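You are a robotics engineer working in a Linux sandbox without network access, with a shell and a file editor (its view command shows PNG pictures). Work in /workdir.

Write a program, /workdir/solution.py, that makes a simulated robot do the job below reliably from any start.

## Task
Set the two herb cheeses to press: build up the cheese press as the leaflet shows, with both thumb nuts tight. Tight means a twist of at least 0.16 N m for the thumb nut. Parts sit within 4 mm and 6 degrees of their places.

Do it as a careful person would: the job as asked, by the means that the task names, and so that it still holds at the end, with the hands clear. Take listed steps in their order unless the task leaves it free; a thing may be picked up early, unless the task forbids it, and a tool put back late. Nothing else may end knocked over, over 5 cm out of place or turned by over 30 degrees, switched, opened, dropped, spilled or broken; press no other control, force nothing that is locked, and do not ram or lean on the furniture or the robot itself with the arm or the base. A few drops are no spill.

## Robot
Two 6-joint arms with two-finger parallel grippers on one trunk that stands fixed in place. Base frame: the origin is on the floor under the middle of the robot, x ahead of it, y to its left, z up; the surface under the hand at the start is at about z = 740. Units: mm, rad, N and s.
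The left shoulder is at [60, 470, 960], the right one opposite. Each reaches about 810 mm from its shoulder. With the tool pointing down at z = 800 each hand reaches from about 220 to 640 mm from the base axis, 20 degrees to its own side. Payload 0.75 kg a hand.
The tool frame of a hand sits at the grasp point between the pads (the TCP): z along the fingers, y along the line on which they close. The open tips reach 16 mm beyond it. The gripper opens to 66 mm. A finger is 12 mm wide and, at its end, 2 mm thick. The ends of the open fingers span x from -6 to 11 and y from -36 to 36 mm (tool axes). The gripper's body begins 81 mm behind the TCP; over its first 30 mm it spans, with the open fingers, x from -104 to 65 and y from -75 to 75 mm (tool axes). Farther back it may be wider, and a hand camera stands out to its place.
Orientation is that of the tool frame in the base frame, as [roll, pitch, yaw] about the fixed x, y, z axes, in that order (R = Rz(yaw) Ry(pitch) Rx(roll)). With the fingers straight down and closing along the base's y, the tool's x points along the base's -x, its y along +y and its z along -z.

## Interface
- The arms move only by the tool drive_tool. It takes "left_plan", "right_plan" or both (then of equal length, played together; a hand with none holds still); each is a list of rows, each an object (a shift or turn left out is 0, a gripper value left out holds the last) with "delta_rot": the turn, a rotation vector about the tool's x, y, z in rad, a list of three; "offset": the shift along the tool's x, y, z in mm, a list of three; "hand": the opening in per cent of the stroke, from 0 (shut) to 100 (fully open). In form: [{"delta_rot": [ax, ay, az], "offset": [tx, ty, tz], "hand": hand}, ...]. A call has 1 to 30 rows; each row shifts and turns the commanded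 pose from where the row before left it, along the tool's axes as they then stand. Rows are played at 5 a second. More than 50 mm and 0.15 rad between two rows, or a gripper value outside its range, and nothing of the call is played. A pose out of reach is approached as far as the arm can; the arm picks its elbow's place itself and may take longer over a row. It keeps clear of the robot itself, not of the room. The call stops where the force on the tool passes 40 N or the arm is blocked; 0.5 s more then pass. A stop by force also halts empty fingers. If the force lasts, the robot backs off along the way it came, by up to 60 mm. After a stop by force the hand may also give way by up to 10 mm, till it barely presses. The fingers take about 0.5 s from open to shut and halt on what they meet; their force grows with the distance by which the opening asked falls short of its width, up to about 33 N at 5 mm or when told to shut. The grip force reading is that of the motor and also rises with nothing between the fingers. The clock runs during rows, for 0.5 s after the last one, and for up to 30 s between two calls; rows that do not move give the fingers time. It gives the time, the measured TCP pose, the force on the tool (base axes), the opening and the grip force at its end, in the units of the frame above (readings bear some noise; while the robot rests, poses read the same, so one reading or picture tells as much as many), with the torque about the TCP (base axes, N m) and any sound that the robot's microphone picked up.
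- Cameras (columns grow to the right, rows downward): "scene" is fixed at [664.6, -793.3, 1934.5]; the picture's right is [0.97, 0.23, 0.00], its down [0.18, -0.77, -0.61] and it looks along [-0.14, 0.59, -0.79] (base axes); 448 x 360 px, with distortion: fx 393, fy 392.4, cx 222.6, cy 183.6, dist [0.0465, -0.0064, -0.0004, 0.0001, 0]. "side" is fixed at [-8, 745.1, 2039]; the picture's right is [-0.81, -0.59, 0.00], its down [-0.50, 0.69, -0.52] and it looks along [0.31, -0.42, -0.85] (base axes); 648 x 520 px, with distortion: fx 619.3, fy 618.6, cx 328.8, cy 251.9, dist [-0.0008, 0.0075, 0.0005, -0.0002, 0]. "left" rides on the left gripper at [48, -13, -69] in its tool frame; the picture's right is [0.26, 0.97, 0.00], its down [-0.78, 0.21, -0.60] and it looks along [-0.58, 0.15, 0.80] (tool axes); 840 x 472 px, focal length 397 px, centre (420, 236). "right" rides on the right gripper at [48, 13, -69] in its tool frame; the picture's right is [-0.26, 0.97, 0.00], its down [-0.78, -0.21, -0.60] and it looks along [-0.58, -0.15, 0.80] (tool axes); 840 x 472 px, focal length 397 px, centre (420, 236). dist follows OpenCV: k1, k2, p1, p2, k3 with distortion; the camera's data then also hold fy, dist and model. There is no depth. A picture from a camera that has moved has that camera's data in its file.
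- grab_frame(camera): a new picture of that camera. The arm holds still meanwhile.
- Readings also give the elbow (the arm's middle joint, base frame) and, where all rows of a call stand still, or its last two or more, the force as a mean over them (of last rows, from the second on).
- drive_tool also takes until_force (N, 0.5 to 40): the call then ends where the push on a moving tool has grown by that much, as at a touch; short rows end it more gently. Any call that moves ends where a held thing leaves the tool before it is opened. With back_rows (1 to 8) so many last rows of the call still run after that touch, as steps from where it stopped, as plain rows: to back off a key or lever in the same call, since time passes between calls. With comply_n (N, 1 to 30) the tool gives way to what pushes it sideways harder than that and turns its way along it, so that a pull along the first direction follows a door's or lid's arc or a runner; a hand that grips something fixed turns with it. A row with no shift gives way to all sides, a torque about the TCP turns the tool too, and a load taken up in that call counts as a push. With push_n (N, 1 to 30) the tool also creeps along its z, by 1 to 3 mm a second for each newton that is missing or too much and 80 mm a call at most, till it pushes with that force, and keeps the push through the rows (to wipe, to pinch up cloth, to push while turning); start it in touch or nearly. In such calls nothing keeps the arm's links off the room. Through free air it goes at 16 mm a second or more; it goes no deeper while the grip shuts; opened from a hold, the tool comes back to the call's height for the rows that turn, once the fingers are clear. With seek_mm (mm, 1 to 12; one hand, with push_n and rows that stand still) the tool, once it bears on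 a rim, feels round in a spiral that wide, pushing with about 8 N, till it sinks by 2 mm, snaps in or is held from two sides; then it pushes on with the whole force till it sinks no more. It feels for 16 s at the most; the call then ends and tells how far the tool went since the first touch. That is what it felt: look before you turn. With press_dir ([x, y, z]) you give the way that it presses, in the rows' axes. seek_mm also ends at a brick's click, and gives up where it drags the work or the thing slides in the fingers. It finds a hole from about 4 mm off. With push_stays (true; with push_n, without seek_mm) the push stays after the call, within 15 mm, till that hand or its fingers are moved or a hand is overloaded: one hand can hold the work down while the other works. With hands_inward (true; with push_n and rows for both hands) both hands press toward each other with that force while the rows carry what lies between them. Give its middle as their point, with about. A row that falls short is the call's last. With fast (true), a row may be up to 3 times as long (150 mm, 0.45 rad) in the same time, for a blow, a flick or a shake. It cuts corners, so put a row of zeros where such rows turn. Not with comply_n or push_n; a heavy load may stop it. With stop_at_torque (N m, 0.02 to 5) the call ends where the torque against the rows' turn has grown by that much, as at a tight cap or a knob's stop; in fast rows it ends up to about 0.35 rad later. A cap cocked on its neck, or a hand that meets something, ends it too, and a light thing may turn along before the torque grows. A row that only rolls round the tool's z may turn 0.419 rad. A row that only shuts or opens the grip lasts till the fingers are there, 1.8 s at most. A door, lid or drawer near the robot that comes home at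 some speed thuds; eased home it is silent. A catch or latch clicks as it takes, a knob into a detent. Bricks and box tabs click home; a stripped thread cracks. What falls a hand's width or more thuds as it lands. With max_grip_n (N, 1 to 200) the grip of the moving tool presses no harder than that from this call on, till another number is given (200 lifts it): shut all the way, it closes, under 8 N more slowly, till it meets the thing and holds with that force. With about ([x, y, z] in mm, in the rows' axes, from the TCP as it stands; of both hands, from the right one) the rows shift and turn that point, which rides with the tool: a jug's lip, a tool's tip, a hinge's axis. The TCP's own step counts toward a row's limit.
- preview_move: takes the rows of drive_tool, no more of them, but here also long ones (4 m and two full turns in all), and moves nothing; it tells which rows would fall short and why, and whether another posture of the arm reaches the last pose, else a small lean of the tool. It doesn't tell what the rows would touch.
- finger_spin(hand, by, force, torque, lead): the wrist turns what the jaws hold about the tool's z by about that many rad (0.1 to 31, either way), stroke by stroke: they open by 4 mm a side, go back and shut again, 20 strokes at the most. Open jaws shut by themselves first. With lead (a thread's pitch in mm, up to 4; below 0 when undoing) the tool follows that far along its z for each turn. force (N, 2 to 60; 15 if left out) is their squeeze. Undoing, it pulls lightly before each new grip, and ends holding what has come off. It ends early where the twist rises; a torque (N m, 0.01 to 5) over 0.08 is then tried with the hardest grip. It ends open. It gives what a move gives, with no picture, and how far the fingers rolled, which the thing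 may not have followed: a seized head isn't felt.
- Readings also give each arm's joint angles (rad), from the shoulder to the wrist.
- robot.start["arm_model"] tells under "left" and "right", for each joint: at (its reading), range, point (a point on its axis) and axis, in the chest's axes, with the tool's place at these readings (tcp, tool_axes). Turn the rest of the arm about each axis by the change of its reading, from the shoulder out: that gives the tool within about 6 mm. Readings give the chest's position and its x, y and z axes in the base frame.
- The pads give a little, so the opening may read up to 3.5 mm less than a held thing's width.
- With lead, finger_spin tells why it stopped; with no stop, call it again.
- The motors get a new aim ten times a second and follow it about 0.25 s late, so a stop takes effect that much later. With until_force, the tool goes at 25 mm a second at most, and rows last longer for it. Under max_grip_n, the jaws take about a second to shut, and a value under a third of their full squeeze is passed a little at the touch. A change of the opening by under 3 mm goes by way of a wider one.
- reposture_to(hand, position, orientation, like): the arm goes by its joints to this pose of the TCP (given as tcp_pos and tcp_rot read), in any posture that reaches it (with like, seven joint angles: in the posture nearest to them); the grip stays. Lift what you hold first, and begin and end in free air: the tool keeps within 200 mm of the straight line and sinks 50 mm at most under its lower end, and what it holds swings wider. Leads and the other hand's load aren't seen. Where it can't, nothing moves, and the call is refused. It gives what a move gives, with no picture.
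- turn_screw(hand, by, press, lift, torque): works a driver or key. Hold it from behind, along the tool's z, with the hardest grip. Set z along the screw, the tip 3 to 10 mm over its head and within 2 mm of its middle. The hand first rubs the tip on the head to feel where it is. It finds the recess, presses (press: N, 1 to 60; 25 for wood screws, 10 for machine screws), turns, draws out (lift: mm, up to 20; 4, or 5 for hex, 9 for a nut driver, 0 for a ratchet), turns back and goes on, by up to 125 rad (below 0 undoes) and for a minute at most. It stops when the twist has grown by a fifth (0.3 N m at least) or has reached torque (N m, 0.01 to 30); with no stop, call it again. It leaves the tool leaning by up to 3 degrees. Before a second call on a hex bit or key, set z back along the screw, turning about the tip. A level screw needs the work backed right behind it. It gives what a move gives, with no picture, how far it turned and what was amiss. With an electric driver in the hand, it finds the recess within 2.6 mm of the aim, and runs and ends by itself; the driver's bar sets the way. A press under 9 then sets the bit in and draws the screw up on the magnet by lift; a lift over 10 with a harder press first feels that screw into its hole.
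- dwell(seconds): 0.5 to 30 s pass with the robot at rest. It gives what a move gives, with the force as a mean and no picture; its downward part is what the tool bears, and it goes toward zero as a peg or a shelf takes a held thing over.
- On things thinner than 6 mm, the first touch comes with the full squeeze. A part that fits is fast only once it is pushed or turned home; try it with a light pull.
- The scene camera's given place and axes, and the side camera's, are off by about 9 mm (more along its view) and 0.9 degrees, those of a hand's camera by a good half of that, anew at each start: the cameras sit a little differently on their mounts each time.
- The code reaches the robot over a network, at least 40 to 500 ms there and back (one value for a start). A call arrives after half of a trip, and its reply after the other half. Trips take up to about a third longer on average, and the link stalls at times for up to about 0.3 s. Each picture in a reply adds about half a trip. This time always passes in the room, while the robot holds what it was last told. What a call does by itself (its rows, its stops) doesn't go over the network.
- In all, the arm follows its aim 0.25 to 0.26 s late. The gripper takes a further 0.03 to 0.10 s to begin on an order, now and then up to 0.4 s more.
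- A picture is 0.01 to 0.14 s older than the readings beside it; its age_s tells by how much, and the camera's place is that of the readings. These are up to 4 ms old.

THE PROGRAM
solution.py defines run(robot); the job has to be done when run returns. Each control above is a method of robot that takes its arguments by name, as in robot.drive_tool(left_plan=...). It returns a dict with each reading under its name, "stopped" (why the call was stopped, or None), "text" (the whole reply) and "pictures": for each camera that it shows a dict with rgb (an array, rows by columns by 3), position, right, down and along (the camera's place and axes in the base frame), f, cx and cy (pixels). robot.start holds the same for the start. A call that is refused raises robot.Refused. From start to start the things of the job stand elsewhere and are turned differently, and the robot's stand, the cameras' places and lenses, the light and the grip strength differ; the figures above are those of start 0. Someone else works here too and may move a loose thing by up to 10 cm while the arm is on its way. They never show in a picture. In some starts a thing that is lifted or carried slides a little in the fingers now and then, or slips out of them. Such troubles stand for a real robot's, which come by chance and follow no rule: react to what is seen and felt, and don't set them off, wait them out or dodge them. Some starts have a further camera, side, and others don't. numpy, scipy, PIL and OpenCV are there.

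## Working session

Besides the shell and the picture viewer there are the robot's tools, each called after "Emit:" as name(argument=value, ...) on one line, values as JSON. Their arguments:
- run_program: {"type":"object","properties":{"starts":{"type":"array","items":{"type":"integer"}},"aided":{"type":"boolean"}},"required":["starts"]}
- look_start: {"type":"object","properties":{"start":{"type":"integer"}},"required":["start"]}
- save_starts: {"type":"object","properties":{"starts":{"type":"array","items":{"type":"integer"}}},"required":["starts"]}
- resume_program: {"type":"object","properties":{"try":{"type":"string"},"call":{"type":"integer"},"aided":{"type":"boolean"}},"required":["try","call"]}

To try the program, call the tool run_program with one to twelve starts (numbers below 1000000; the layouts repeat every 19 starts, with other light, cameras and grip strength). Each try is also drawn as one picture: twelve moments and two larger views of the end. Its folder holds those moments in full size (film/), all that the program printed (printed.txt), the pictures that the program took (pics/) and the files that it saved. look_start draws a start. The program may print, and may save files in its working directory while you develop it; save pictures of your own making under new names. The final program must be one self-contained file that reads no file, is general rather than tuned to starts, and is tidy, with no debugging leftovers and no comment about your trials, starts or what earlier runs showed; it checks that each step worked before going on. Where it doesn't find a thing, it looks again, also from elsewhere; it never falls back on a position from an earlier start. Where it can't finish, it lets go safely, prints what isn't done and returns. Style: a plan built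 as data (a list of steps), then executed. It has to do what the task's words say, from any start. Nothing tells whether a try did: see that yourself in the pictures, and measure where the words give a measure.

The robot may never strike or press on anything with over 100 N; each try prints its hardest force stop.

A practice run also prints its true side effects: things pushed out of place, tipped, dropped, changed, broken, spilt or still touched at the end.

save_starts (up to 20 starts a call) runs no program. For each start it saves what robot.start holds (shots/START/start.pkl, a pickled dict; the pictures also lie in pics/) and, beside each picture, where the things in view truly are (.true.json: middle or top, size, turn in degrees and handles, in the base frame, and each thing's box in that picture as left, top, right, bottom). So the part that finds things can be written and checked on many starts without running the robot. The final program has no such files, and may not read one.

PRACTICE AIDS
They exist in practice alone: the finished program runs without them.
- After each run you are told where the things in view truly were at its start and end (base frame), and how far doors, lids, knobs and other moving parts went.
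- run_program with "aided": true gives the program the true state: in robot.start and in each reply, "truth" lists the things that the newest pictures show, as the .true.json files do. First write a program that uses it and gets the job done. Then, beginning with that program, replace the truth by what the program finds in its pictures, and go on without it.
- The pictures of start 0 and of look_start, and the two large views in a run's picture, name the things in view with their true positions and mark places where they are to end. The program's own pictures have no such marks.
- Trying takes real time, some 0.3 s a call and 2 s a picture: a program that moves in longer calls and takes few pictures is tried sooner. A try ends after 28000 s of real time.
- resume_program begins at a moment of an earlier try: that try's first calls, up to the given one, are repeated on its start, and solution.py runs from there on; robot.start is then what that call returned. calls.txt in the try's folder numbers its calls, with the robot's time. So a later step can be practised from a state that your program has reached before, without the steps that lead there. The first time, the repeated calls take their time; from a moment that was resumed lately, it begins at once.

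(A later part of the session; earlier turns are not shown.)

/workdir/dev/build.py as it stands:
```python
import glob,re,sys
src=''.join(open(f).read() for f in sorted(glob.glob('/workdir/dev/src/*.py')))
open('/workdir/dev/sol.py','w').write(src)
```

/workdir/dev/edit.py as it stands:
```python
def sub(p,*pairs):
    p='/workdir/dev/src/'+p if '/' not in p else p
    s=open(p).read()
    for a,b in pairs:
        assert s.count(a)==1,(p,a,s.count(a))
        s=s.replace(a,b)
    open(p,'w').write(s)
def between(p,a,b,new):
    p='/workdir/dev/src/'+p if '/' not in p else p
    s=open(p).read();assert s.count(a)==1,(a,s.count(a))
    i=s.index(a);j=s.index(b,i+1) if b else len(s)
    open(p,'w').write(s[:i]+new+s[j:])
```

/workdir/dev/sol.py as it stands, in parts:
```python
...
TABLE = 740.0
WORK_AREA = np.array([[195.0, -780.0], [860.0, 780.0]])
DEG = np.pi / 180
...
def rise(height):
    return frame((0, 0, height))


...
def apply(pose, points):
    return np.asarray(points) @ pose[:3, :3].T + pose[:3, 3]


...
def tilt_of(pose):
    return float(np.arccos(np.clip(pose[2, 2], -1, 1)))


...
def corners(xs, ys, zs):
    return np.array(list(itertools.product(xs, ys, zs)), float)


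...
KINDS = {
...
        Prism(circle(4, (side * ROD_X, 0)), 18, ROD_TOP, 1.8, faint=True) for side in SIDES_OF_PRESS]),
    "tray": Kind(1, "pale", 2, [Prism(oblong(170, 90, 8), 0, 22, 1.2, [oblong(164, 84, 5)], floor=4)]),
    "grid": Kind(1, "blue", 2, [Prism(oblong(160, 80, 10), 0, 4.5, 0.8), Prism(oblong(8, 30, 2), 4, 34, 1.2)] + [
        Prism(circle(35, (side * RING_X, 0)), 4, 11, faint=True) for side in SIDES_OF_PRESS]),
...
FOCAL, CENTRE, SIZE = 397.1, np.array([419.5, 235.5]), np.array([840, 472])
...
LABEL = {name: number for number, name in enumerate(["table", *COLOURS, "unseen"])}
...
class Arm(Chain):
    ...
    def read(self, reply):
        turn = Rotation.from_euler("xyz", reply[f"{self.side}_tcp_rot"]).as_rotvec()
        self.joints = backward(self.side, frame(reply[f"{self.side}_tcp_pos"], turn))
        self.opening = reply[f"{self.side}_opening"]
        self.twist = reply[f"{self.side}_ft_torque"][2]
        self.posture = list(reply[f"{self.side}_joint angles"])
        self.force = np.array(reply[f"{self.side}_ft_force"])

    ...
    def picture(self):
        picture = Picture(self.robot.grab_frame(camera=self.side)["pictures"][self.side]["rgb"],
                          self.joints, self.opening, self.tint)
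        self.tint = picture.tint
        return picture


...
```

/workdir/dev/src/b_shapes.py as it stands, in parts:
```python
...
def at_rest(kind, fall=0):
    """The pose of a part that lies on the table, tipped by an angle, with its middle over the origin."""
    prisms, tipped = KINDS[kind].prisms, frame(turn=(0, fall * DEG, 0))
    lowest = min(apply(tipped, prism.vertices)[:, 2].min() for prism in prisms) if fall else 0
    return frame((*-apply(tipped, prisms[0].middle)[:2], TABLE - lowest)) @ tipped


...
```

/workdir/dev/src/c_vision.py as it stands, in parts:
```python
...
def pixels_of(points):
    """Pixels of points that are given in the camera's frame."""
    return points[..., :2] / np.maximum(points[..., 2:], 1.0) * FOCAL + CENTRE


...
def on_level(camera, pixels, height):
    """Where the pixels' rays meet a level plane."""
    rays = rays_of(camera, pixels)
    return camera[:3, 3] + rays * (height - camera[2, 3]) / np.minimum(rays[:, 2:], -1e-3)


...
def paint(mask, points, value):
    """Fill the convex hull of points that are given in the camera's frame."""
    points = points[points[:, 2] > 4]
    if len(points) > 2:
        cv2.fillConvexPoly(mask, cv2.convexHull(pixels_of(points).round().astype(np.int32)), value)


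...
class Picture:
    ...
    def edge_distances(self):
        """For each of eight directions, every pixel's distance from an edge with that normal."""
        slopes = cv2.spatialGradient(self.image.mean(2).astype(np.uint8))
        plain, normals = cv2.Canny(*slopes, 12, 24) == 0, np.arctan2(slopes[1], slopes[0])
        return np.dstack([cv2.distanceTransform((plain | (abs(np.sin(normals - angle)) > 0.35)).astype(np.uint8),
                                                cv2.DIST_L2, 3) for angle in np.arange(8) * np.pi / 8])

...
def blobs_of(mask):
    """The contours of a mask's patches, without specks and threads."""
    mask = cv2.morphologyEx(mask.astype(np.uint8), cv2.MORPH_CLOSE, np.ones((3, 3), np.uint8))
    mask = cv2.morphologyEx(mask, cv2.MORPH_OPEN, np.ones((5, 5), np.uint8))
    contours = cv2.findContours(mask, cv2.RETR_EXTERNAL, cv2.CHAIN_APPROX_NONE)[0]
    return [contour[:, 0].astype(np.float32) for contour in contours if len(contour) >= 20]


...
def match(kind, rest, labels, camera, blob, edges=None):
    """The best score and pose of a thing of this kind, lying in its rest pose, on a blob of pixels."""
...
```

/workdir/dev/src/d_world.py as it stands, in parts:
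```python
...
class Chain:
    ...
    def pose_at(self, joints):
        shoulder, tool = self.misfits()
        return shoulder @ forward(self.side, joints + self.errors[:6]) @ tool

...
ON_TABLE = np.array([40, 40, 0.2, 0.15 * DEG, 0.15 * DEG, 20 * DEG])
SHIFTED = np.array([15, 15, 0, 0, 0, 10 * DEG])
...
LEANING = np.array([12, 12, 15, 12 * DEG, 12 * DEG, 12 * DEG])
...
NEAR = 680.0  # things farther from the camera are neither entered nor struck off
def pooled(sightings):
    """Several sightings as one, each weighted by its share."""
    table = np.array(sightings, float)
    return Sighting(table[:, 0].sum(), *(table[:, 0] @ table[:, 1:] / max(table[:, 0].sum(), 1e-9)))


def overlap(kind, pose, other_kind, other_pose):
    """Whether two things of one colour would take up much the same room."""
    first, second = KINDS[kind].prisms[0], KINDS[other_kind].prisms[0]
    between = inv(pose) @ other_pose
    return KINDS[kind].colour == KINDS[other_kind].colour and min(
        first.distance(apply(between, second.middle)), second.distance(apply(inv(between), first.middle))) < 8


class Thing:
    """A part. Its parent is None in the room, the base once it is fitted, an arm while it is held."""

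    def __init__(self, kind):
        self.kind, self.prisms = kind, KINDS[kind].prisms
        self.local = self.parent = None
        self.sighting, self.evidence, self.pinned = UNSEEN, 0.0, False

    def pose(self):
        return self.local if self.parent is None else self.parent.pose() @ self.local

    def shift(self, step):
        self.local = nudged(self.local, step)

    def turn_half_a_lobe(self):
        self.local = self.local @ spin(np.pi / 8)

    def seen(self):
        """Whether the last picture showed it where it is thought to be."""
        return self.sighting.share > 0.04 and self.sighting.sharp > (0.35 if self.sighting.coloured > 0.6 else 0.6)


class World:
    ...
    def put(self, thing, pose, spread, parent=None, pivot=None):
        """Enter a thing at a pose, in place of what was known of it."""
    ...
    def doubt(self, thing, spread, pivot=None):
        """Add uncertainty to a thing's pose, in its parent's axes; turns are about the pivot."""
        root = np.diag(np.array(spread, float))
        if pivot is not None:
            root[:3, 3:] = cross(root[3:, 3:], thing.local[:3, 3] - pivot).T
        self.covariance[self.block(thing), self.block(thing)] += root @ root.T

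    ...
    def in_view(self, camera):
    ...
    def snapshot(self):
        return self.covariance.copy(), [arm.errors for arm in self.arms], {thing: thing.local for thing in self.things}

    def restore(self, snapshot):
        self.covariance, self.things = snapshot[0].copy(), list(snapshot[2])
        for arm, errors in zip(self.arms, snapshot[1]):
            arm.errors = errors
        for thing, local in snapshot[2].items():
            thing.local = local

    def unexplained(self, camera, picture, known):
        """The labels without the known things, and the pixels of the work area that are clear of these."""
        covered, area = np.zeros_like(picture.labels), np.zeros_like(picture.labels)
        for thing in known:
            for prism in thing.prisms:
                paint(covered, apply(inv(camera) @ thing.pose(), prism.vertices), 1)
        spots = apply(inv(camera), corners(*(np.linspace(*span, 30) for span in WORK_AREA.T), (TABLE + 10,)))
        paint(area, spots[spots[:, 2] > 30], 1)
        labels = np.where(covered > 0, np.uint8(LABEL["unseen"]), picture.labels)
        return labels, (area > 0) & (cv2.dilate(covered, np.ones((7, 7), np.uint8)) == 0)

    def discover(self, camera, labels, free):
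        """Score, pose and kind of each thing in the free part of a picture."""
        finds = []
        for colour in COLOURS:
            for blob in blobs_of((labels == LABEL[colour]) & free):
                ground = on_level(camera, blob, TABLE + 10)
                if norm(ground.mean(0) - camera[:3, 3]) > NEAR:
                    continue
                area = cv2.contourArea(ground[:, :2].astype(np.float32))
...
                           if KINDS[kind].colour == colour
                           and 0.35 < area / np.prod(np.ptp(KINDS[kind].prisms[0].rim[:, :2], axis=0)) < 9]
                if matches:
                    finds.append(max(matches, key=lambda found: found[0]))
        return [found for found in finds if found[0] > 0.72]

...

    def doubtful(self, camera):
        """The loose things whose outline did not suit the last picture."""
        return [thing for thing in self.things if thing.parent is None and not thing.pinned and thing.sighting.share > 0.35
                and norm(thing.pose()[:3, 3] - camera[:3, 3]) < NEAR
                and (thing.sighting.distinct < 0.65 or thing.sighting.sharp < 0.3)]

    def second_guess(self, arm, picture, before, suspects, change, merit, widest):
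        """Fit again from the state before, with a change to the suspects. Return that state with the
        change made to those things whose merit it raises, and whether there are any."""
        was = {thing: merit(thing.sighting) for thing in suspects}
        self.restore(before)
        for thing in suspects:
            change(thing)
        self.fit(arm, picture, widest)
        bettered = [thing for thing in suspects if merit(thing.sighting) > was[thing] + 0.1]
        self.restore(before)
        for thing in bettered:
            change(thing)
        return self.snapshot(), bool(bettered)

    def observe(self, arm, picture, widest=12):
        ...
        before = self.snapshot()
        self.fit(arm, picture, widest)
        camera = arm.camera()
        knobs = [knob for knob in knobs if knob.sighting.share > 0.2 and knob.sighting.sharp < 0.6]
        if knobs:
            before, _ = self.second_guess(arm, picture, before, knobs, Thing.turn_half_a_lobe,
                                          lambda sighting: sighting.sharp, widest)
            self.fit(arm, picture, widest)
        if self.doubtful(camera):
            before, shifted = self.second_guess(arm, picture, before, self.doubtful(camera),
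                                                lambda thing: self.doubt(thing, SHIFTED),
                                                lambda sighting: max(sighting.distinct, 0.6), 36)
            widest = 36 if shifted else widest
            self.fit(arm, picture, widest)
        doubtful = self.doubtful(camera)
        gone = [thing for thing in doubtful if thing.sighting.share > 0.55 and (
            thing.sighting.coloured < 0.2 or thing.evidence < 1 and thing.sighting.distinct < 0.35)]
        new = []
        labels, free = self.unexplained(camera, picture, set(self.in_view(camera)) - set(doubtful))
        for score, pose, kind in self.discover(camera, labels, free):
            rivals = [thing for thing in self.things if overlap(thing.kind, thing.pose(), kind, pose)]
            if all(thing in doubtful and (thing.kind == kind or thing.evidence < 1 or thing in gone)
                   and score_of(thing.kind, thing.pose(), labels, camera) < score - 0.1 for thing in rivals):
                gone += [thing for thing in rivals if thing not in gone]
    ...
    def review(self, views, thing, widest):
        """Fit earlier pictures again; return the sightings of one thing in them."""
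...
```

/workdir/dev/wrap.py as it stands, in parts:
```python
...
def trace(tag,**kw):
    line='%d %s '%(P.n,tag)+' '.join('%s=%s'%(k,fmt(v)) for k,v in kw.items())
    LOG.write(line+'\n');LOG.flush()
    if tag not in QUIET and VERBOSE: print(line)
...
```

```bash
cd /workdir/dev; python - <<'E'
from edit import *
between('d_world.py','    def doubtful(self','    def second_guess','''    def suspects(self, camera, distinct, sharp):
        """The loose things that were well in view in the last picture, but did not suit it that well."""
        return [thing for thing in self.things if thing.parent is None and thing.sighting.share > 0.35
                and norm(thing.pose()[:3, 3] - camera[:3, 3]) < NEAR
                and (thing.sighting.distinct < distinct and thing.sighting.sharp < sharp or thing.sighting.sharp < 0.3)]

''')
sub('d_world.py',('''        if self.doubtful(camera):
            before, shifted = self.second_guess(arm, picture, before, self.doubtful(camera),
                                                lambda thing: self.doubt(thing, SHIFTED),
                                                lambda sighting: max(sighting.distinct, 0.6), 36)
''','''        suspects = self.suspects(camera, 0.8, 0.7)
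        if suspects:
            before, shifted = self.second_guess(arm, picture, before, suspects, lambda thing: self.doubt(thing, SHIFTED),
                                                lambda sighting: max(sighting.distinct + sighting.sharp, 1.1) / 2, 36)
'''),
('''        doubtful = self.doubtful(camera)
''','''        doubtful = [thing for thing in self.suspects(camera, 0.65, 0.6) if not thing.pinned]
'''),
('''        covered, area = np.zeros_like(picture.labels), np.zeros_like(picture.labels)
        for thing in known:
            for prism in thing.prisms:
                paint(covered, apply(inv(camera) @ thing.pose(), prism.vertices), 1)
        spots = apply(inv(camera), corners(*(np.linspace(*span, 30) for span in WORK_AREA.T), (TABLE + 10,)))
        paint(area, spots[spots[:, 2] > 30], 1)
        labels = np.where(covered > 0, np.uint8(LABEL["unseen"]), picture.labels)
        return labels, (area > 0) & (cv2.dilate(covered, np.ones((7, 7), np.uint8)) == 0)
''','''        covered = drawing(camera, known) > 0
        return np.where(covered, np.uint8(LABEL["unseen"]), picture.labels), clear_of(camera, covered)
'''),
('''class Thing:''','''def drawing(camera, things):
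    """The labels that these things would have in a picture."""
    labels = np.zeros(SIZE[::-1], np.uint8)
    bodies = [(apply(thing.pose(), prism.vertices), KINDS[thing.kind].colour) for thing in things for prism in thing.prisms]
    for vertices, colour in sorted(bodies, key=lambda body: body[0][:, 2].min()):
        paint(labels, apply(inv(camera), vertices), LABEL[colour])
    return labels


def clear_of(camera, covered):
    """The pixels of the work area that keep a margin from the covered ones."""
    area = np.zeros(covered.shape, np.uint8)
    spots = apply(inv(camera), corners(*(np.linspace(*span, 30) for span in WORK_AREA.T), (TABLE + 10,)))
    paint(area, spots[spots[:, 2] > 30], 1)
    return (area > 0) & (cv2.dilate(covered.astype(np.uint8), np.ones((7, 7), np.uint8)) == 0)


def fill_of(kind, camera, blob):
    """A blob's size on the table, as a multiple of a kind's; nothing if it is far away."""
    ground = on_level(camera, blob, TABLE + 10)
    area = cv2.contourArea(ground[:, :2].astype(np.float32)) * (norm(ground.mean(0) - camera[:3, 3]) < NEAR)
    return area / np.prod(np.ptp(KINDS[kind].prisms[0].rim[:, :2], axis=0))


class Thing:'''),
('''                ground = on_level(camera, blob, TABLE + 10)
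                if norm(ground.mean(0) - camera[:3, 3]) > NEAR:
                    continue
                area = cv2.contourArea(ground[:, :2].astype(np.float32))
                matches = [(*match(kind, at_rest(kind), labels, camera, blob), kind) for kind in KINDS
                           if KINDS[kind].colour == colour
                           and 0.35 < area / np.prod(np.ptp(KINDS[kind].prisms[0].rim[:, :2], axis=0)) < 9]
''','''                matches = [(*match(kind, at_rest(kind), labels, camera, blob), kind) for kind in KINDS
                           if KINDS[kind].colour == colour and 0.35 < fill_of(kind, camera, blob) < 9]
'''))
open('src/d_world.py','a').write('''
    def is_new(self, kind, pose):
        return not any(overlap(kind, pose, thing.kind, thing.pose()) for thing in self.things
                       if thing.kind == kind or thing.parent is None and not thing.pinned)

    def guesses(self, kind, arm, picture, hints=()):
        """Scores and poses of a missing part that may lie any way up, even on other things: where a
        picture shows its colour unexpectedly, and around the hinted poses."""
        camera, colour = arm.pose_at(picture.joints) @ arm.mount, LABEL[KINDS[kind].colour]
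        stray = (picture.labels == colour) & clear_of(camera, drawing(camera, self.in_view(camera)) == colour)
        blobs = [(blob, level) for blob in blobs_of(stray) if 0.12 < fill_of(kind, camera, blob) < 9 for level in (0, 18)]
        blobs += [(pixels_of(apply(inv(camera) @ hint, 1.5 * KINDS[kind].prisms[0].rim)), hint[2, 3] - TABLE) for hint in hints]
        edges = picture.edge_distances()
        found = [match(kind, rise(level) @ at_rest(kind, fall), picture.labels, camera, blob, edges)
                 for blob, level in blobs for fall in (0, *FALLS.get(kind, ()))]
        return sorted((guess for guess in found if guess[0] > 0.5 and self.is_new(kind, guess[1])), key=lambda guess: -guess[0])

    def locate(self, kind, views, hints=()):
        """The tally and the pose with which a missing part suits some pictures best; None if it suits none."""
        guesses = [guess for view in views for guess in self.guesses(kind, *view, hints)]
        poses = list(hints)
        for _, pose in sorted(guesses, key=lambda guess: -guess[0]):
            poses += [pose] * all(norm((pose - other)[:3, 3]) > 15 or norm((pose - other)[:3, 2]) > 0.4 for other in poses)
        start, results = self.snapshot(), []
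        for pose, leaning in itertools.product(poses[:len(hints) + 6], (False, True)):
            thing = Thing(kind)
            self.put(thing, pose if leaning else rise(-depth_of(kind, pose)) @ pose, LEANING if leaning else ON_TABLE,
                     pivot=apply(pose, thing.prisms[0].middle))
            self.review(views, thing, 36)
            self.doubt(thing, (LEANING if leaning else ON_TABLE) / 8)
            sightings = self.review(views, thing, 12)
            thing.sighting = pooled(sightings)
            trace("guess", leaning=leaning, start=pose[:3, 3], at=thing.pose()[:3, 3], tilt=tilt_of(thing.pose()) / DEG,  #dbg
                  sighting=thing.sighting, tally=sum(sighting.tally for sighting in sightings))  #dbg
            self.restore(start)
            if thing.seen() and thing.sighting.sharp > 0.5 and thing.sighting.share > 0.8 and depth_of(
                    kind, thing.pose()) > -2.5 and self.is_new(kind, thing.pose()):
                results.append((sum(sighting.tally for sighting in sightings) * (1 - 0.15 * leaning), thing.pose()))
        return max(results, key=lambda result: result[0], default=None)
''')
sub('d_world.py',('def drawing(camera','''def height_of(kind, pose):
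    """How far a thing's lowest point is above the table."""
    return min(apply(pose, prism.vertices)[:, 2].min() for prism in KINDS[kind].prisms) - TABLE


def drawing(camera'''))
s=open('src/d_world.py').read().replace('depth_of(','height_of(');open('src/d_world.py','w').write(s)
E
python build.py; cd ../runs; grep -v -E " (lower|lift) " 032_start6/trace.txt | awk '$1>=548' | head; ls 032_start6/look_05[5-7]* | head -8;  ls 032_start9/look_01[0-2]* | head -8; ls 031_start17/look_07[5-7]*|head -6;  ls 032_start12/look_0[67][90]*
```

```text
548 shut opening=17.50
550 STOPPED why=stopped in row 15 (right hand): the held thing left the tool; the commanded pose is now th
550 SOUND l=heard: thud
550 SETBACK why=the right arm stopped short (stopped in row 15 (right hand): the held thing left the tool; the commanded pose is now the measured one)
633 SETBACK why=no spring was found
669 SETBACK why=no spring was found
705 SETBACK why=no spring was found
741 SETBACK why=no spring was found
777 SETBACK why=no spring was found
813 SETBACK why=no spring was found
032_start6/look_0554.pkl
032_start6/look_0556.pkl
032_start6/look_0559.pkl
032_start6/look_0561.pkl
032_start6/look_0564.pkl
032_start6/look_0566.pkl
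032_start6/look_0568.pkl
032_start6/look_0570.pkl
032_start9/look_0114.pkl
032_start9/look_0117.pkl
032_start9/look_0120.pkl
032_start9/look_0123.pkl
032_start9/look_0126.pkl
032_start9/look_0128.pkl
031_start17/look_0762.pkl
031_start17/look_0764.pkl
031_start17/look_0767.pkl
031_start17/look_0772.pkl
031_start17/look_0775.pkl
031_start17/look_0777.pkl
032_start12/look_0603.pkl
032_start12/look_0694.pkl
032_start12/look_0697.pkl
032_start12/look_0699.pkl
032_start12/look_0702.pkl
032_start12/look_0705.pkl
032_start12/look_0708.pkl
```

```bash
cd /workdir/dev; wc -l src/*; cat src/a_geometry.py src/b_shapes.py
```

```text
    84 src/a_geometry.py
   132 src/b_shapes.py
   273 src/c_vision.py
   513 src/d_world.py
   317 src/e_planning.py
   184 src/f_arm.py
   550 src/g_job.py
  2053 total
"""Build up the cheese press with two arms and their hand cameras.

The parts are found by fitting their outlines to the pictures. The same fit calibrates the
arms, so that a part in the fingers can be lined up with its place. PLAN lists the steps.
Lengths are in mm and angles in rad; a pose is a 4 x 4 matrix.
"""
import functools
import itertools
from collections import namedtuple

import cv2
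import numpy as np
from numpy.linalg import inv, norm
from scipy.linalg import block_diag
from scipy.spatial import ConvexHull
from scipy.spatial.transform import Rotation

TABLE = 740.0
WORK_AREA = np.array([[195.0, -780.0], [860.0, 780.0]])
DEG = np.pi / 180
UP = np.array([0.0, 0.0, 1.0])


class Setback(Exception):
    """A step did not come out as it should."""


# ---------------------------------------------------------------------------- geometry

def frame(shift=(0, 0, 0), turn=(0, 0, 0)):
    pose = np.eye(4)
    pose[:3, :3] = cv2.Rodrigues(np.array(turn, float))[0]
    pose[:3, 3] = shift
    return pose


def rise(height):
    return frame((0, 0, height))


def spin(angle):
    return frame(turn=(0, 0, angle))


def turn_of(pose):
    return Rotation.from_matrix(pose[:3, :3]).as_rotvec()


def apply(pose, points):
    return np.asarray(points) @ pose[:3, :3].T + pose[:3, 3]


def about(point, turn):
    """The motion that turns space about a point."""
    return frame(point, turn) @ frame(-np.asarray(point))


def nudged(pose, step):
    """The pose shifted by step[:3] and turned about its own origin by step[3:], in outer axes."""
    return frame(step[:3]) @ about(pose[:3, 3], step[3:]) @ pose


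def unit(vectors):
    return vectors / np.maximum(norm(vectors, axis=-1, keepdims=True), 1e-9)


def cross(a, b):
    product = np.empty(np.broadcast_shapes(a.shape, b.shape))
    for i, j, k in ((0, 1, 2), (1, 2, 0), (2, 0, 1)):
        product[..., i] = a[..., j] * b[..., k] - a[..., k] * b[..., j]
    return product


def tilt_of(pose):
    return float(np.arccos(np.clip(pose[2, 2], -1, 1)))


def bearing(vector):
    return float(np.arctan2(vector[1], vector[0]))


def corners(xs, ys, zs):
    return np.array(list(itertools.product(xs, ys, zs)), float)


# ---------------------------------------------------------------------------- shapes

def oblong(length, width, radius, centre=(0, 0)):
    """Points around a rectangle with round corners, anticlockwise."""
    count = int(np.clip(radius, 4, 16))
    arcs = []
    for quarter, signs in enumerate([(1, 1), (-1, 1), (-1, -1), (1, -1)]):
        angles = (quarter + (np.arange(count) + 0.5) / count) * np.pi / 2
        middle = np.multiply(signs, (length / 2 - radius, width / 2 - radius)) + centre
        arcs.append(middle + radius * np.c_[np.cos(angles), np.sin(angles)])
    points = []
    for arc, following in zip(arcs, arcs[1:] + arcs[:1]):
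        side = np.linspace(arc[-1], following[0], 2 + int(norm(following[0] - arc[-1]) / 4))
        points += [arc, side[1:-1]]
    return np.pad(np.vstack(points), ((0, 0), (0, 1)))


def circle(radius, centre=(0, 0), lobe=0.0):
    """Points around a circle, or around a knob with eight lobes of that height."""
    angles = np.linspace(0, 2 * np.pi, 64 if radius > 7 else 32, endpoint=False)
    radii = radius + lobe * np.cos(8 * angles)
    return np.c_[centre[0] + radii * np.cos(angles), centre[1] + radii * np.sin(angles), 0 * angles]


def normals_of(rim):
    ahead = unit(np.roll(rim, -1, 0) - rim)
    return cross(unit(ahead + np.roll(ahead, 1, 0)), UP)


class Prism:
    """A body with upright sides. Bores show as rims in its top; a floor makes the bore a cavity."""
    SIDES = np.vstack([circle(1.0)[::2], UP, -UP])

    def __init__(self, rim, low, high, bevel=0.5, bores=(), floor=None, faint=False):
        self.rim, self.low, self.high, self.bevel, self.faint = rim, low, high, bevel, faint
        self.normals = normals_of(rim)
        self.convex_normals = normals_of(cv2.blur(np.tile(rim, (3, 1)), (1, 9))[len(rim):2 * len(rim)])
        self.bores = [(bore + UP * high, normals_of(bore)) for bore in bores]
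        self.cavity = None if floor is None else Prism(bores[0], floor, high + 1)
        self.vertices = np.vstack([rim + UP * low, rim + UP * high])
        self.extent = (self.vertices @ self.SIDES.T).max(0)
        self.middle = self.vertices.mean(0)
        self.radius = norm(self.vertices - self.middle, axis=1).max()

    def distance(self, points):
        """How far the points lie outside of the body, at least."""
        return (points @ self.SIDES.T - self.extent).max(-1)

    def edges(self, eye):
        """Points of the outline seen from the eye, their outward normals, and which are not bores."""
        facing = ((eye - self.rim) * self.convex_normals).sum(1) > 0
        core, along = self.rim - self.bevel * self.normals, cross(UP, self.normals)
        low, high = self.low + self.bevel, self.high - self.bevel
        pieces = []
        for height, sign, in_view in ((low, -1, eye[2] < low), (high, 1, eye[2] > high)):
            shown = facing != in_view
            pieces.append((core[shown] + UP * height, along[shown], self.normals[shown] + sign * UP))
        heights = np.arange(low + 1, high, 2.0)[:, None] * UP
        for i in np.flatnonzero(facing != np.roll(facing, 1)):
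            pieces.append((core[i] + heights, UP + 0 * heights, self.normals[i] + 0 * heights))
        outer = sum(len(piece[0]) for piece in pieces)
        if eye[2] > self.high + 10:
            pieces += [(bore, cross(UP, normals), normals) for bore, normals in self.bores]
        points, along, outward = (np.vstack(column) for column in zip(*pieces))
        normals = unit(cross(along, points - eye))
        normals *= np.where((normals * outward).sum(1) < 0, -1, 1)[:, None]
        points[:outer] += self.bevel * normals[:outer]
        return points, normals, np.arange(len(points)) < outer

    def hides(self, eye, points):
        rays = points - eye
        hidden = norm(cross(unit(rays), self.middle - eye), axis=1) < self.radius
        if hidden.any():
            rays = rays[hidden]
            slopes = rays @ self.SIDES.T + 1e-9
            meets = (self.extent - 0.3 - self.SIDES @ eye) / slopes
            enter = np.where(slopes < 0, meets, 0).max(1)
            blocked = enter < np.where(slopes > 0, meets, 1).min(1).clip(max=1)
            if self.cavity:
                blocked &= np.maximum(self.cavity.distance(eye + rays * enter[:, None]),
                                      self.cavity.distance(eye + rays)) > 0.5
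            hidden[hidden] = blocked
        return hidden


ROD_X, ROD_TOP = 105.0, 181.0
RING_X = 43.0
SIDES_OF_PRESS = (-1, 1)

# Each kind has its origin under its middle. `turns` is the order of its symmetry, 0 if round.
Kind = namedtuple("Kind", "count colour turns prisms")
KINDS = {
    "base": Kind(1, "pale", 2, [Prism(oblong(250, 120, 12), 9.8, 13, 1.6)] + [
        Prism(circle(4, (side * ROD_X, 0)), 18, ROD_TOP, 1.8, faint=True) for side in SIDES_OF_PRESS]),
    "tray": Kind(1, "pale", 2, [Prism(oblong(170, 90, 8), 0, 22, 1.2, [oblong(164, 84, 5)], floor=4)]),
    "grid": Kind(1, "blue", 2, [Prism(oblong(160, 80, 10), 0, 4.5, 0.8), Prism(oblong(8, 30, 2), 4, 34, 1.2)] + [
        Prism(circle(35, (side * RING_X, 0)), 4, 11, faint=True) for side in SIDES_OF_PRESS]),
    "mould": Kind(2, "pale", 0, [Prism(circle(30), 0, 60, 0.2, [circle(27)], floor=3)]),
    "cheese": Kind(2, "pale", 0, [Prism(circle(25.5), 0, 46, 4)]),
    "follower": Kind(2, "tan", 0, [Prism(circle(26), 0, 12, 1.5), Prism(circle(13), 12, 40, 1.5)]),
    "bar": Kind(1, "tan", 2, [
        Prism(oblong(244, 32, 1), 0, 16, 0.8, [circle(5, (side * ROD_X, 0)) for side in SIDES_OF_PRESS])]),
    "spring": Kind(2, "blue", 0, [Prism(circle(8.7), 0, 36, 1.5)]),
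    "washer": Kind(2, "tan", 0, [Prism(circle(12), 0, 6, 0.5, [circle(5)])]),
    "nut": Kind(2, "red", 0, [Prism(circle(15.2, lobe=0.75), 6, 18, 0.3, [circle(4.1)]), Prism(circle(11), 0, 6, 0.3)]),
    "slate": Kind(1, "dark", 2, [Prism(oblong(160, 75, 10), 0, 8, 0.8)]),
}
SUNK_CHEESE = [Prism(circle(22.3), 44, 46, 0.3)]  # in its mould, only the flat of its top is lit
FINISHED_PRESS = [Prism(oblong(244, 32, 1), 0, 128)] + [
    Prism(circle(16, (side * ROD_X, 0)), 0, 196) for side in SIDES_OF_PRESS]

# The angles in degrees by which a round part may come to rest tipped over.
FALLS = {"mould": (90, 180), "cheese": (90,), "follower": (115,), "spring": (90,), "nut": (90, 180)}


def at_rest(kind, fall=0):
    """The pose of a part that lies on the table, tipped by an angle, with its middle over the origin."""
    prisms, tipped = KINDS[kind].prisms, frame(turn=(0, fall * DEG, 0))
    lowest = min(apply(tipped, prism.vertices)[:, 2].min() for prism in prisms) if fall else 0
    return frame((*-apply(tipped, prisms[0].middle)[:2], TABLE - lowest)) @ tipped


def finger_pieces(opening):
    """The two fingers as convex sets of points in the tool frame."""
    tip = corners((-2, 7.8), (0, 2.2), (16.5,))
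    waist = corners((-13.2, 14.2), (3, 15.7), (-15,))
    root = corners((-24, 20), (5, 28), (-45,))
    hub = np.vstack([corners((10, 16), (3, 30), (-28,)), corners((10, 22), (3, 55), (-40, -58))])
    pieces = [np.vstack([tip, waist]), np.vstack([waist, root]), hub]
    return [(piece + (0, opening / 2, 0)) * (1, sign, 1) for sign in (1, -1) for piece in pieces]
```

```bash
cd /workdir/dev; cat src/c_vision.py
```

```text
# ---------------------------------------------------------------------------- pictures

FOCAL, CENTRE, SIZE = 397.1, np.array([419.5, 235.5]), np.array([840, 472])

# Colours as the log of red and of blue over green, taken against the table's.
SHADES = [  # name, middle, spread, range of the log of brightness
    ("table", (0.0, 0.0), (0.04, 0.06), (-1.3, 9)), ("pale", (0.16, 0.08), (0.04, 0.07), (-0.6, 9)),
    ("dark", (0.15, 0.12), (0.1, 0.1), (-9, -0.6)), ("red", (1.3, -0.15), (0.28, 0.2), (-9, 9)),
    ("tan", (0.41, -0.32), (0.07, 0.16), (-1.4, 9)), ("tan", (0.38, -1.2), (0.1, 0.3), (-1.8, 9)),
    ("blue", (-0.8, 0.62), (0.22, 0.08), (-9, 9)), ("blue", (-0.36, 0.85), (0.16, 0.14), (-9, 9)),
]
COLOURS = ["pale", "dark", "red", "tan", "blue"]
LABEL = {name: number for number, name in enumerate(["table", *COLOURS, "unseen"])}
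TABLE_TINT = np.array([-0.115, -0.15, 5.2])


def pixels_of(points):
    """Pixels of points that are given in the camera's frame."""
    return points[..., :2] / np.maximum(points[..., 2:], 1.0) * FOCAL + CENTRE


def rays_of(camera, pixels):
    return np.c_[(pixels - CENTRE) / FOCAL, np.ones(len(pixels))] @ camera[:3, :3].T


def on_level(camera, pixels, height):
    """Where the pixels' rays meet a level plane."""
    rays = rays_of(camera, pixels)
    return camera[:3, 3] + rays * (height - camera[2, 3]) / np.minimum(rays[:, 2:], -1e-3)


def lookup(image, pixels, *layers):
    columns, rows = (np.clip(np.rint(pixels[..., i]).astype(int), 0, SIZE[i] - 1) for i in (0, 1))
    return image[(rows, columns, *layers)]


def paint(mask, points, value):
    """Fill the convex hull of points that are given in the camera's frame."""
    points = points[points[:, 2] > 4]
    if len(points) > 2:
        cv2.fillConvexPoly(mask, cv2.convexHull(pixels_of(points).round().astype(np.int32)), value)


def profiles(image, pixels, normals, steps):
    grid = (pixels[:, None] + normals[:, None] * steps[None, :, None]).astype(np.float32)
    return cv2.remap(image, grid[..., 0], grid[..., 1], cv2.INTER_LINEAR, borderMode=cv2.BORDER_REPLICATE)


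def peaks(strength, steps, windows, least):
    """The strongest peak near the middle of each row, and whether it is a real one."""
    best = (strength * np.exp(-0.5 * (steps / windows[:, None]) ** 2)
            * (abs(steps) <= windows[:, None] + 0.5))[:, 1:-1].argmax(1) + 1
    before, top, after = (strength[np.arange(len(best)), best + i] for i in (-1, 0, 1))
    fine = np.clip(0.5 * (before - after) / np.minimum(before - 2 * top + after, -1e-6), -1, 1)
    return steps[best] + fine * (steps[1] - steps[0]), (top > least) & (top >= np.maximum(before, after))


class Picture:
    """A hand camera's picture with its colour labels and the arm's readings at that moment."""

    def __init__(self, rgb, joints, opening, tint):
        self.joints, self.opening = joints, opening
        self.image = cv2.GaussianBlur(rgb.astype(np.float32), (0, 0), 0.7)
        red, green, blue = cv2.split(np.log(self.image + 8))
        tones = [red - green, blue - green, green]
        sparse = np.stack([tone[::4, ::4].ravel() for tone in tones], 1)
        for spread in (0.08, 0.05):
            like = (norm(sparse[:, :2] - tint[:2], axis=1) < spread) & (abs(sparse[:, 2] - tint[2]) < 0.5)
            if like.sum() > 1200:
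                tint = np.median(sparse[like], 0)
        self.tint = tint
        reds, blues, light = (tone - np.float32(level) for tone, level in zip(tones, tint))
        misfit = np.stack([abs(reds - middle[0]) / spread[0] + abs(blues - middle[1]) / spread[1]
                           + np.float32(50) * ((light < least) | (light > most))
                           for _, middle, spread, (least, most) in SHADES])
        self.labels = np.array([LABEL[shade[0]] for shade in SHADES], np.uint8)[misfit.argmin(0)]
        self.labels[(self.labels == LABEL["table"]) & (self.image[..., 0] > 250)] = LABEL["pale"]  # overexposed

    def mask_fingers(self, mount):
        mask = np.zeros_like(self.labels)
        for piece in finger_pieces(self.opening):
            paint(mask, apply(inv(mount), piece), 1)
        mask = cv2.dilate(mask, np.ones((9, 9), np.uint8))
        mask[:3] = mask[-3:] = mask[:, :3] = mask[:, -3:] = 1
        self.labels[mask > 0] = LABEL["unseen"]

    def edge_distances(self):
        """For each of eight directions, every pixel's distance from an edge with that normal."""
        slopes = cv2.spatialGradient(self.image.mean(2).astype(np.uint8))
        plain, normals = cv2.Canny(*slopes, 12, 24) == 0, np.arctan2(slopes[1], slopes[0])
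        return np.dstack([cv2.distanceTransform((plain | (abs(np.sin(normals - angle)) > 0.35)).astype(np.uint8),
                                                cv2.DIST_L2, 3) for angle in np.arange(8) * np.pi / 8])

    def sharp_edges(self, pixels, normals, windows):
        """Offsets along the normals to the nearest change of colour or brightness."""
        steps = np.arange(-windows.max() - 1.5, windows.max() + 1.6, 0.5)
        shades = profiles(self.image, pixels, normals, steps)
        change = shades[:, 2:] - shades[:, :-2]
        return peaks(norm(change - 0.6 * change.mean(2, keepdims=True), axis=2), steps[1:-1], windows, 2.5)

    def colour_edges(self, pixels, normals, windows, colours):
        """Offsets along the normals to the nearest place where a colour ends."""
        steps = np.arange(-round(windows.max()) - 4.5, round(windows.max()) + 5)
        labels = lookup(self.labels, pixels[:, None] + normals[:, None] * steps[None, :, None])
        inside = labels == colours[:, None]
        outside = np.where(labels == LABEL["table"], 1, 0.7 * (~inside & (labels != LABEL["unseen"])))
        count = len(steps) - 5
        strength = (sum(inside[:, i:i + count] for i in range(3)) * sum(outside[:, i:i + count] for i in range(3, 6)))
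        return peaks(strength / 9, steps[2:-3] + 0.5, windows, 0.4)


def robust_step(slopes, offsets, scale, information, pull):
    """One Gauss-Newton step that discounts outliers, with the information that results.
    Columns of the slopes beyond the state are biases of unit spread, which are eliminated."""
    size = len(pull)
    prior = np.eye(slopes.shape[1])
    prior[:size, :size] = information
    step, pull = np.zeros(len(prior)), np.pad(pull, (0, len(prior) - size))
    for _ in range(4):
        weights = 0.3 / (scale ** 2 + (offsets - slopes @ step) ** 2)
        total = prior + slopes.T @ (slopes * weights[:, None])
        step = np.linalg.solve(total, slopes.T @ (weights * offsets) + pull)
    return step[:size], total[:size, :size] - total[:size, size:] @ inv(total[size:, size:]) @ total[size:, :size]


def in_picture(camera, points, normals):
    """Pixels of edge points, the edges' normals there, and pixels per mm of the points' motion."""
    local, across = (points - camera[:3, 3]) @ camera[:3, :3], normals @ camera[:3, :2]
    gain = FOCAL / np.maximum(local[:, 2], 1) / np.maximum(norm(across, axis=1), 1e-3)
    return pixels_of(local), unit(across), normals * gain[:, None]


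def motion_slopes(points, gradients, origin, axes):
    """Pixels per mm and per rad of a shift and a turn about the origin, given in these axes."""
    return np.c_[gradients @ axes, cross(points - origin, gradients) @ axes]


def find_mount(pictures, nominal):
    """The camera's true place on the hand, from the outlines of the open fingers."""
    lines = np.array([[(7.8, 2.2, 16.5), (14.2, 15.7, -15)], [(-2, 0, 16.5), (7.8, 0, 16.5)],
                      [(-2, 0, 16.5), (-13.2, 3, -15)]]) + (0, pictures[0].opening / 2, 0)
    lines = np.vstack([lines, lines * (1, -1, 1)])
    points = np.vstack([np.linspace(*line, 16)[1:-1] for line in lines])
    along = np.repeat(lines[:, 1] - lines[:, 0], 14, 0)
    core = np.repeat([lines[:3].mean((0, 1)), lines[3:].mean((0, 1))], 42, 0)
    brightness = np.median([picture.image.max(2) for picture in pictures], 0)
    information = np.diag(np.r_[4, 4, 11, [0.45 * DEG] * 3] ** -2.0)
    results = []
    for x, y, depth in corners((-5, 5), (-5, 5), (-22, -7, 7, 20)):
        error = np.array([x, y, depth, 0, 0, 0])
        for window in (45, 30, 16, 8, 4, 2, 2):
            mount = nominal @ frame(error[:3], error[3:])
            normals = unit(cross(along, points - mount[:3, 3]))
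            normals *= np.sign(((points - core) * normals).sum(1))[:, None]
            pixels, across, gradients = in_picture(mount, points, normals)
            steps = np.arange(-window - 1.5, window + 1.6, 0.5)
            shades = profiles(brightness, pixels, across, steps)
            offsets, found = peaks(shades[:, 2:] - shades[:, :-2], steps[1:-1], np.full(len(points), window), 8)
            slopes = -motion_slopes(points, gradients, mount[:3, 3], mount[:3, :3])
            error += robust_step(slopes[found], offsets[found], max(window / 4, 0.3), information,
                                 -information @ error)[0]
        results.append(((found & (abs(offsets) < 1)).sum(), nominal @ frame(error[:3], error[3:])))
    find_mount.dbg = sorted(r[0] for r in results)[::-1]  #dbg
    return max(results, key=lambda result: result[0])[1]


def blobs_of(mask):
    """The contours of a mask's patches, without specks and threads."""
    mask = cv2.morphologyEx(mask.astype(np.uint8), cv2.MORPH_CLOSE, np.ones((3, 3), np.uint8))
    mask = cv2.morphologyEx(mask, cv2.MORPH_OPEN, np.ones((5, 5), np.uint8))
    contours = cv2.findContours(mask, cv2.RETR_EXTERNAL, cv2.CHAIN_APPROX_NONE)[0]
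    return [contour[:, 0].astype(np.float32) for contour in contours if len(contour) >= 20]


def landmarks(picture, camera):
    """Kind and middle pixel of each patch that is wholly in view and has the size of a known thing."""
    cut = cv2.dilate((picture.labels == LABEL["unseen"]).astype(np.uint8), np.ones((7, 7), np.uint8))
    marks = []
    for colour in COLOURS:
        for blob in blobs_of(picture.labels == LABEL[colour]):
            ground = on_level(camera, blob, TABLE).astype(np.float32)
            moments = cv2.moments(ground[:, :2].copy())
            middle = np.array([moments["m10"], moments["m01"], TABLE * moments["m00"]]) / max(moments["m00"], 1)
            if lookup(cut, blob).mean() > 0.05 or norm(middle - camera[:3, 3]) > 750:
                continue
            misfits = {}
            for name, kind in KINDS.items():
                if kind.colour == colour:
                    shape = pixels_of(apply(inv(camera), kind.prisms[0].vertices + middle)).astype(np.float32)
                    misfits[name] = abs(np.log(cv2.contourArea(cv2.convexHull(shape)) / cv2.contourArea(blob)))
            if min(misfits.values()) < 0.5:
                marks.append((min(misfits, key=misfits.get), pixels_of(apply(inv(camera), middle))))
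    return marks


def bare_outline(kind, pose, camera):
    """Pixels and normals of the line along which a thing of this kind would meet its background."""
    eye = apply(inv(pose), camera[:3, 3])
    prisms = [prism for prism in KINDS[kind].prisms if not prism.faint]
    pieces = []
    for prism in prisms:
        points, normals, keep = prism.edges(eye)
        for other in prisms:
            if other is not prism:
                keep &= ~other.hides(eye, eye + 3 * (points - eye))
        pieces.append(np.c_[points, normals][keep])
    pieces = np.vstack(pieces)
    pixels, across, _ = in_picture(camera, apply(pose, pieces[:, :3]), pieces[:, 3:] @ pose[:3, :3].T)
    keep = thinned(pixels, max(2, np.ptp(pixels, axis=0).sum() / 45))
    return pixels[keep], across[keep]


def thinned(pixels, spacing):
    """Picks points of a run so that they lie about that many pixels apart."""
    length = np.r_[0, np.cumsum(norm(np.diff(pixels, axis=0), axis=1))]
    return np.diff(length // spacing, prepend=-1) > 0


def contrast(labels, colour, pixels, across, slack, edges=None):
    """For each point of an outline: how well it parts the colour from a background, 0 to 1.
    Given the distances from edges, these count as well, even with the same colour behind them."""
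    inner, outer = (lookup(labels, pixels + sign * slack * across) for sign in (-1, 1))
    background = np.full(len(LABEL), 0.55)
    background[[LABEL["table"], LABEL["dark"]]] = 1, 0.85
    background[LABEL[colour]] = 0
    parting = background[outer]
    if edges is not None:
        directions = np.rint(np.arctan2(across[:, 1], across[:, 0]) * 8 / np.pi).astype(int) % 8
        nearness = 1 / (1 + (lookup(edges, pixels, directions) / slack) ** 4)
        parting = np.maximum(parting, 0.9 * nearness)
    return np.where((inner != LABEL["unseen"]) & (outer != LABEL["unseen"]), (inner == LABEL[colour]) * parting, 0.35)


def slack_for(kind, camera, point):
    """How many pixels an outline may be off in a rough match."""
    size = np.sqrt(np.prod(np.ptp(KINDS[kind].prisms[0].rim[:, :2], axis=0)))
    return max(2.5, 0.06 * size * FOCAL / apply(inv(camera), point)[2])


def score_of(kind, pose, labels, camera, edges=None):
    return contrast(labels, KINDS[kind].colour, *bare_outline(kind, pose, camera),
                    slack_for(kind, camera, pose[:3, 3]), edges).mean()


def match(kind, rest, labels, camera, blob, edges=None):
    """The best score and pose of a thing of this kind, lying in its rest pose, on a blob of pixels."""
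    colour, prism = KINDS[kind].colour, KINDS[kind].prisms[0]
    height = apply(rest, prism.middle)[2]
    ground = on_level(camera, blob, height)
    heading = cv2.minAreaRect(ground[:, :2].astype(np.float32))[2] * DEG
    turns = [0, np.pi / 2] if KINDS[kind].turns else [0]
    if abs(rest[2, 2]) < 0.9 or KINDS[kind].turns and edges is not None:
        turns = np.arange(24 // (KINDS[kind].turns or 1)) * np.pi / 12
    trials = [(ground.mean(0), heading + turn) for turn in turns]
    slack = slack_for(kind, camera, ground.mean(0))
    reach, step = np.minimum(np.ptp(blob, axis=0) / 2, 14 * slack) + slack * (1 if edges is None else 4), slack
    for swing in (7 * DEG, 3 * DEG, 1.5 * DEG, 0):
        shifts = corners(*(np.arange(-(side // step), side // step + 1) * step for side in reach), (0,))[:, :2]
        results = []
        for middle, heading in trials:
            pose = frame(middle * (1, 1, 0), (0, 0, heading)) @ rest
            pixels, across = bare_outline(kind, pose, camera)
            scores = contrast(labels, colour, pixels + shifts[:, None], across, slack, edges).mean(1)
            pixel = pixels_of(apply(inv(camera), middle)) + shifts[scores >= scores.max() - 0.01].mean(0)
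            results.append((scores.max(), on_level(camera, pixel[None], height)[0], heading))
        score, middle, heading = max(results, key=lambda result: result[0])
        if score < 0.35:
            break
        trials = [(middle, heading + turn) for turn in ((0, -swing, swing) if len(turns) > 1 else (0,))]
        reach, step = (2 * slack, 2 * slack), slack / 2
    return score, frame(middle * (1, 1, 0), (0, 0, heading)) @ rest
```

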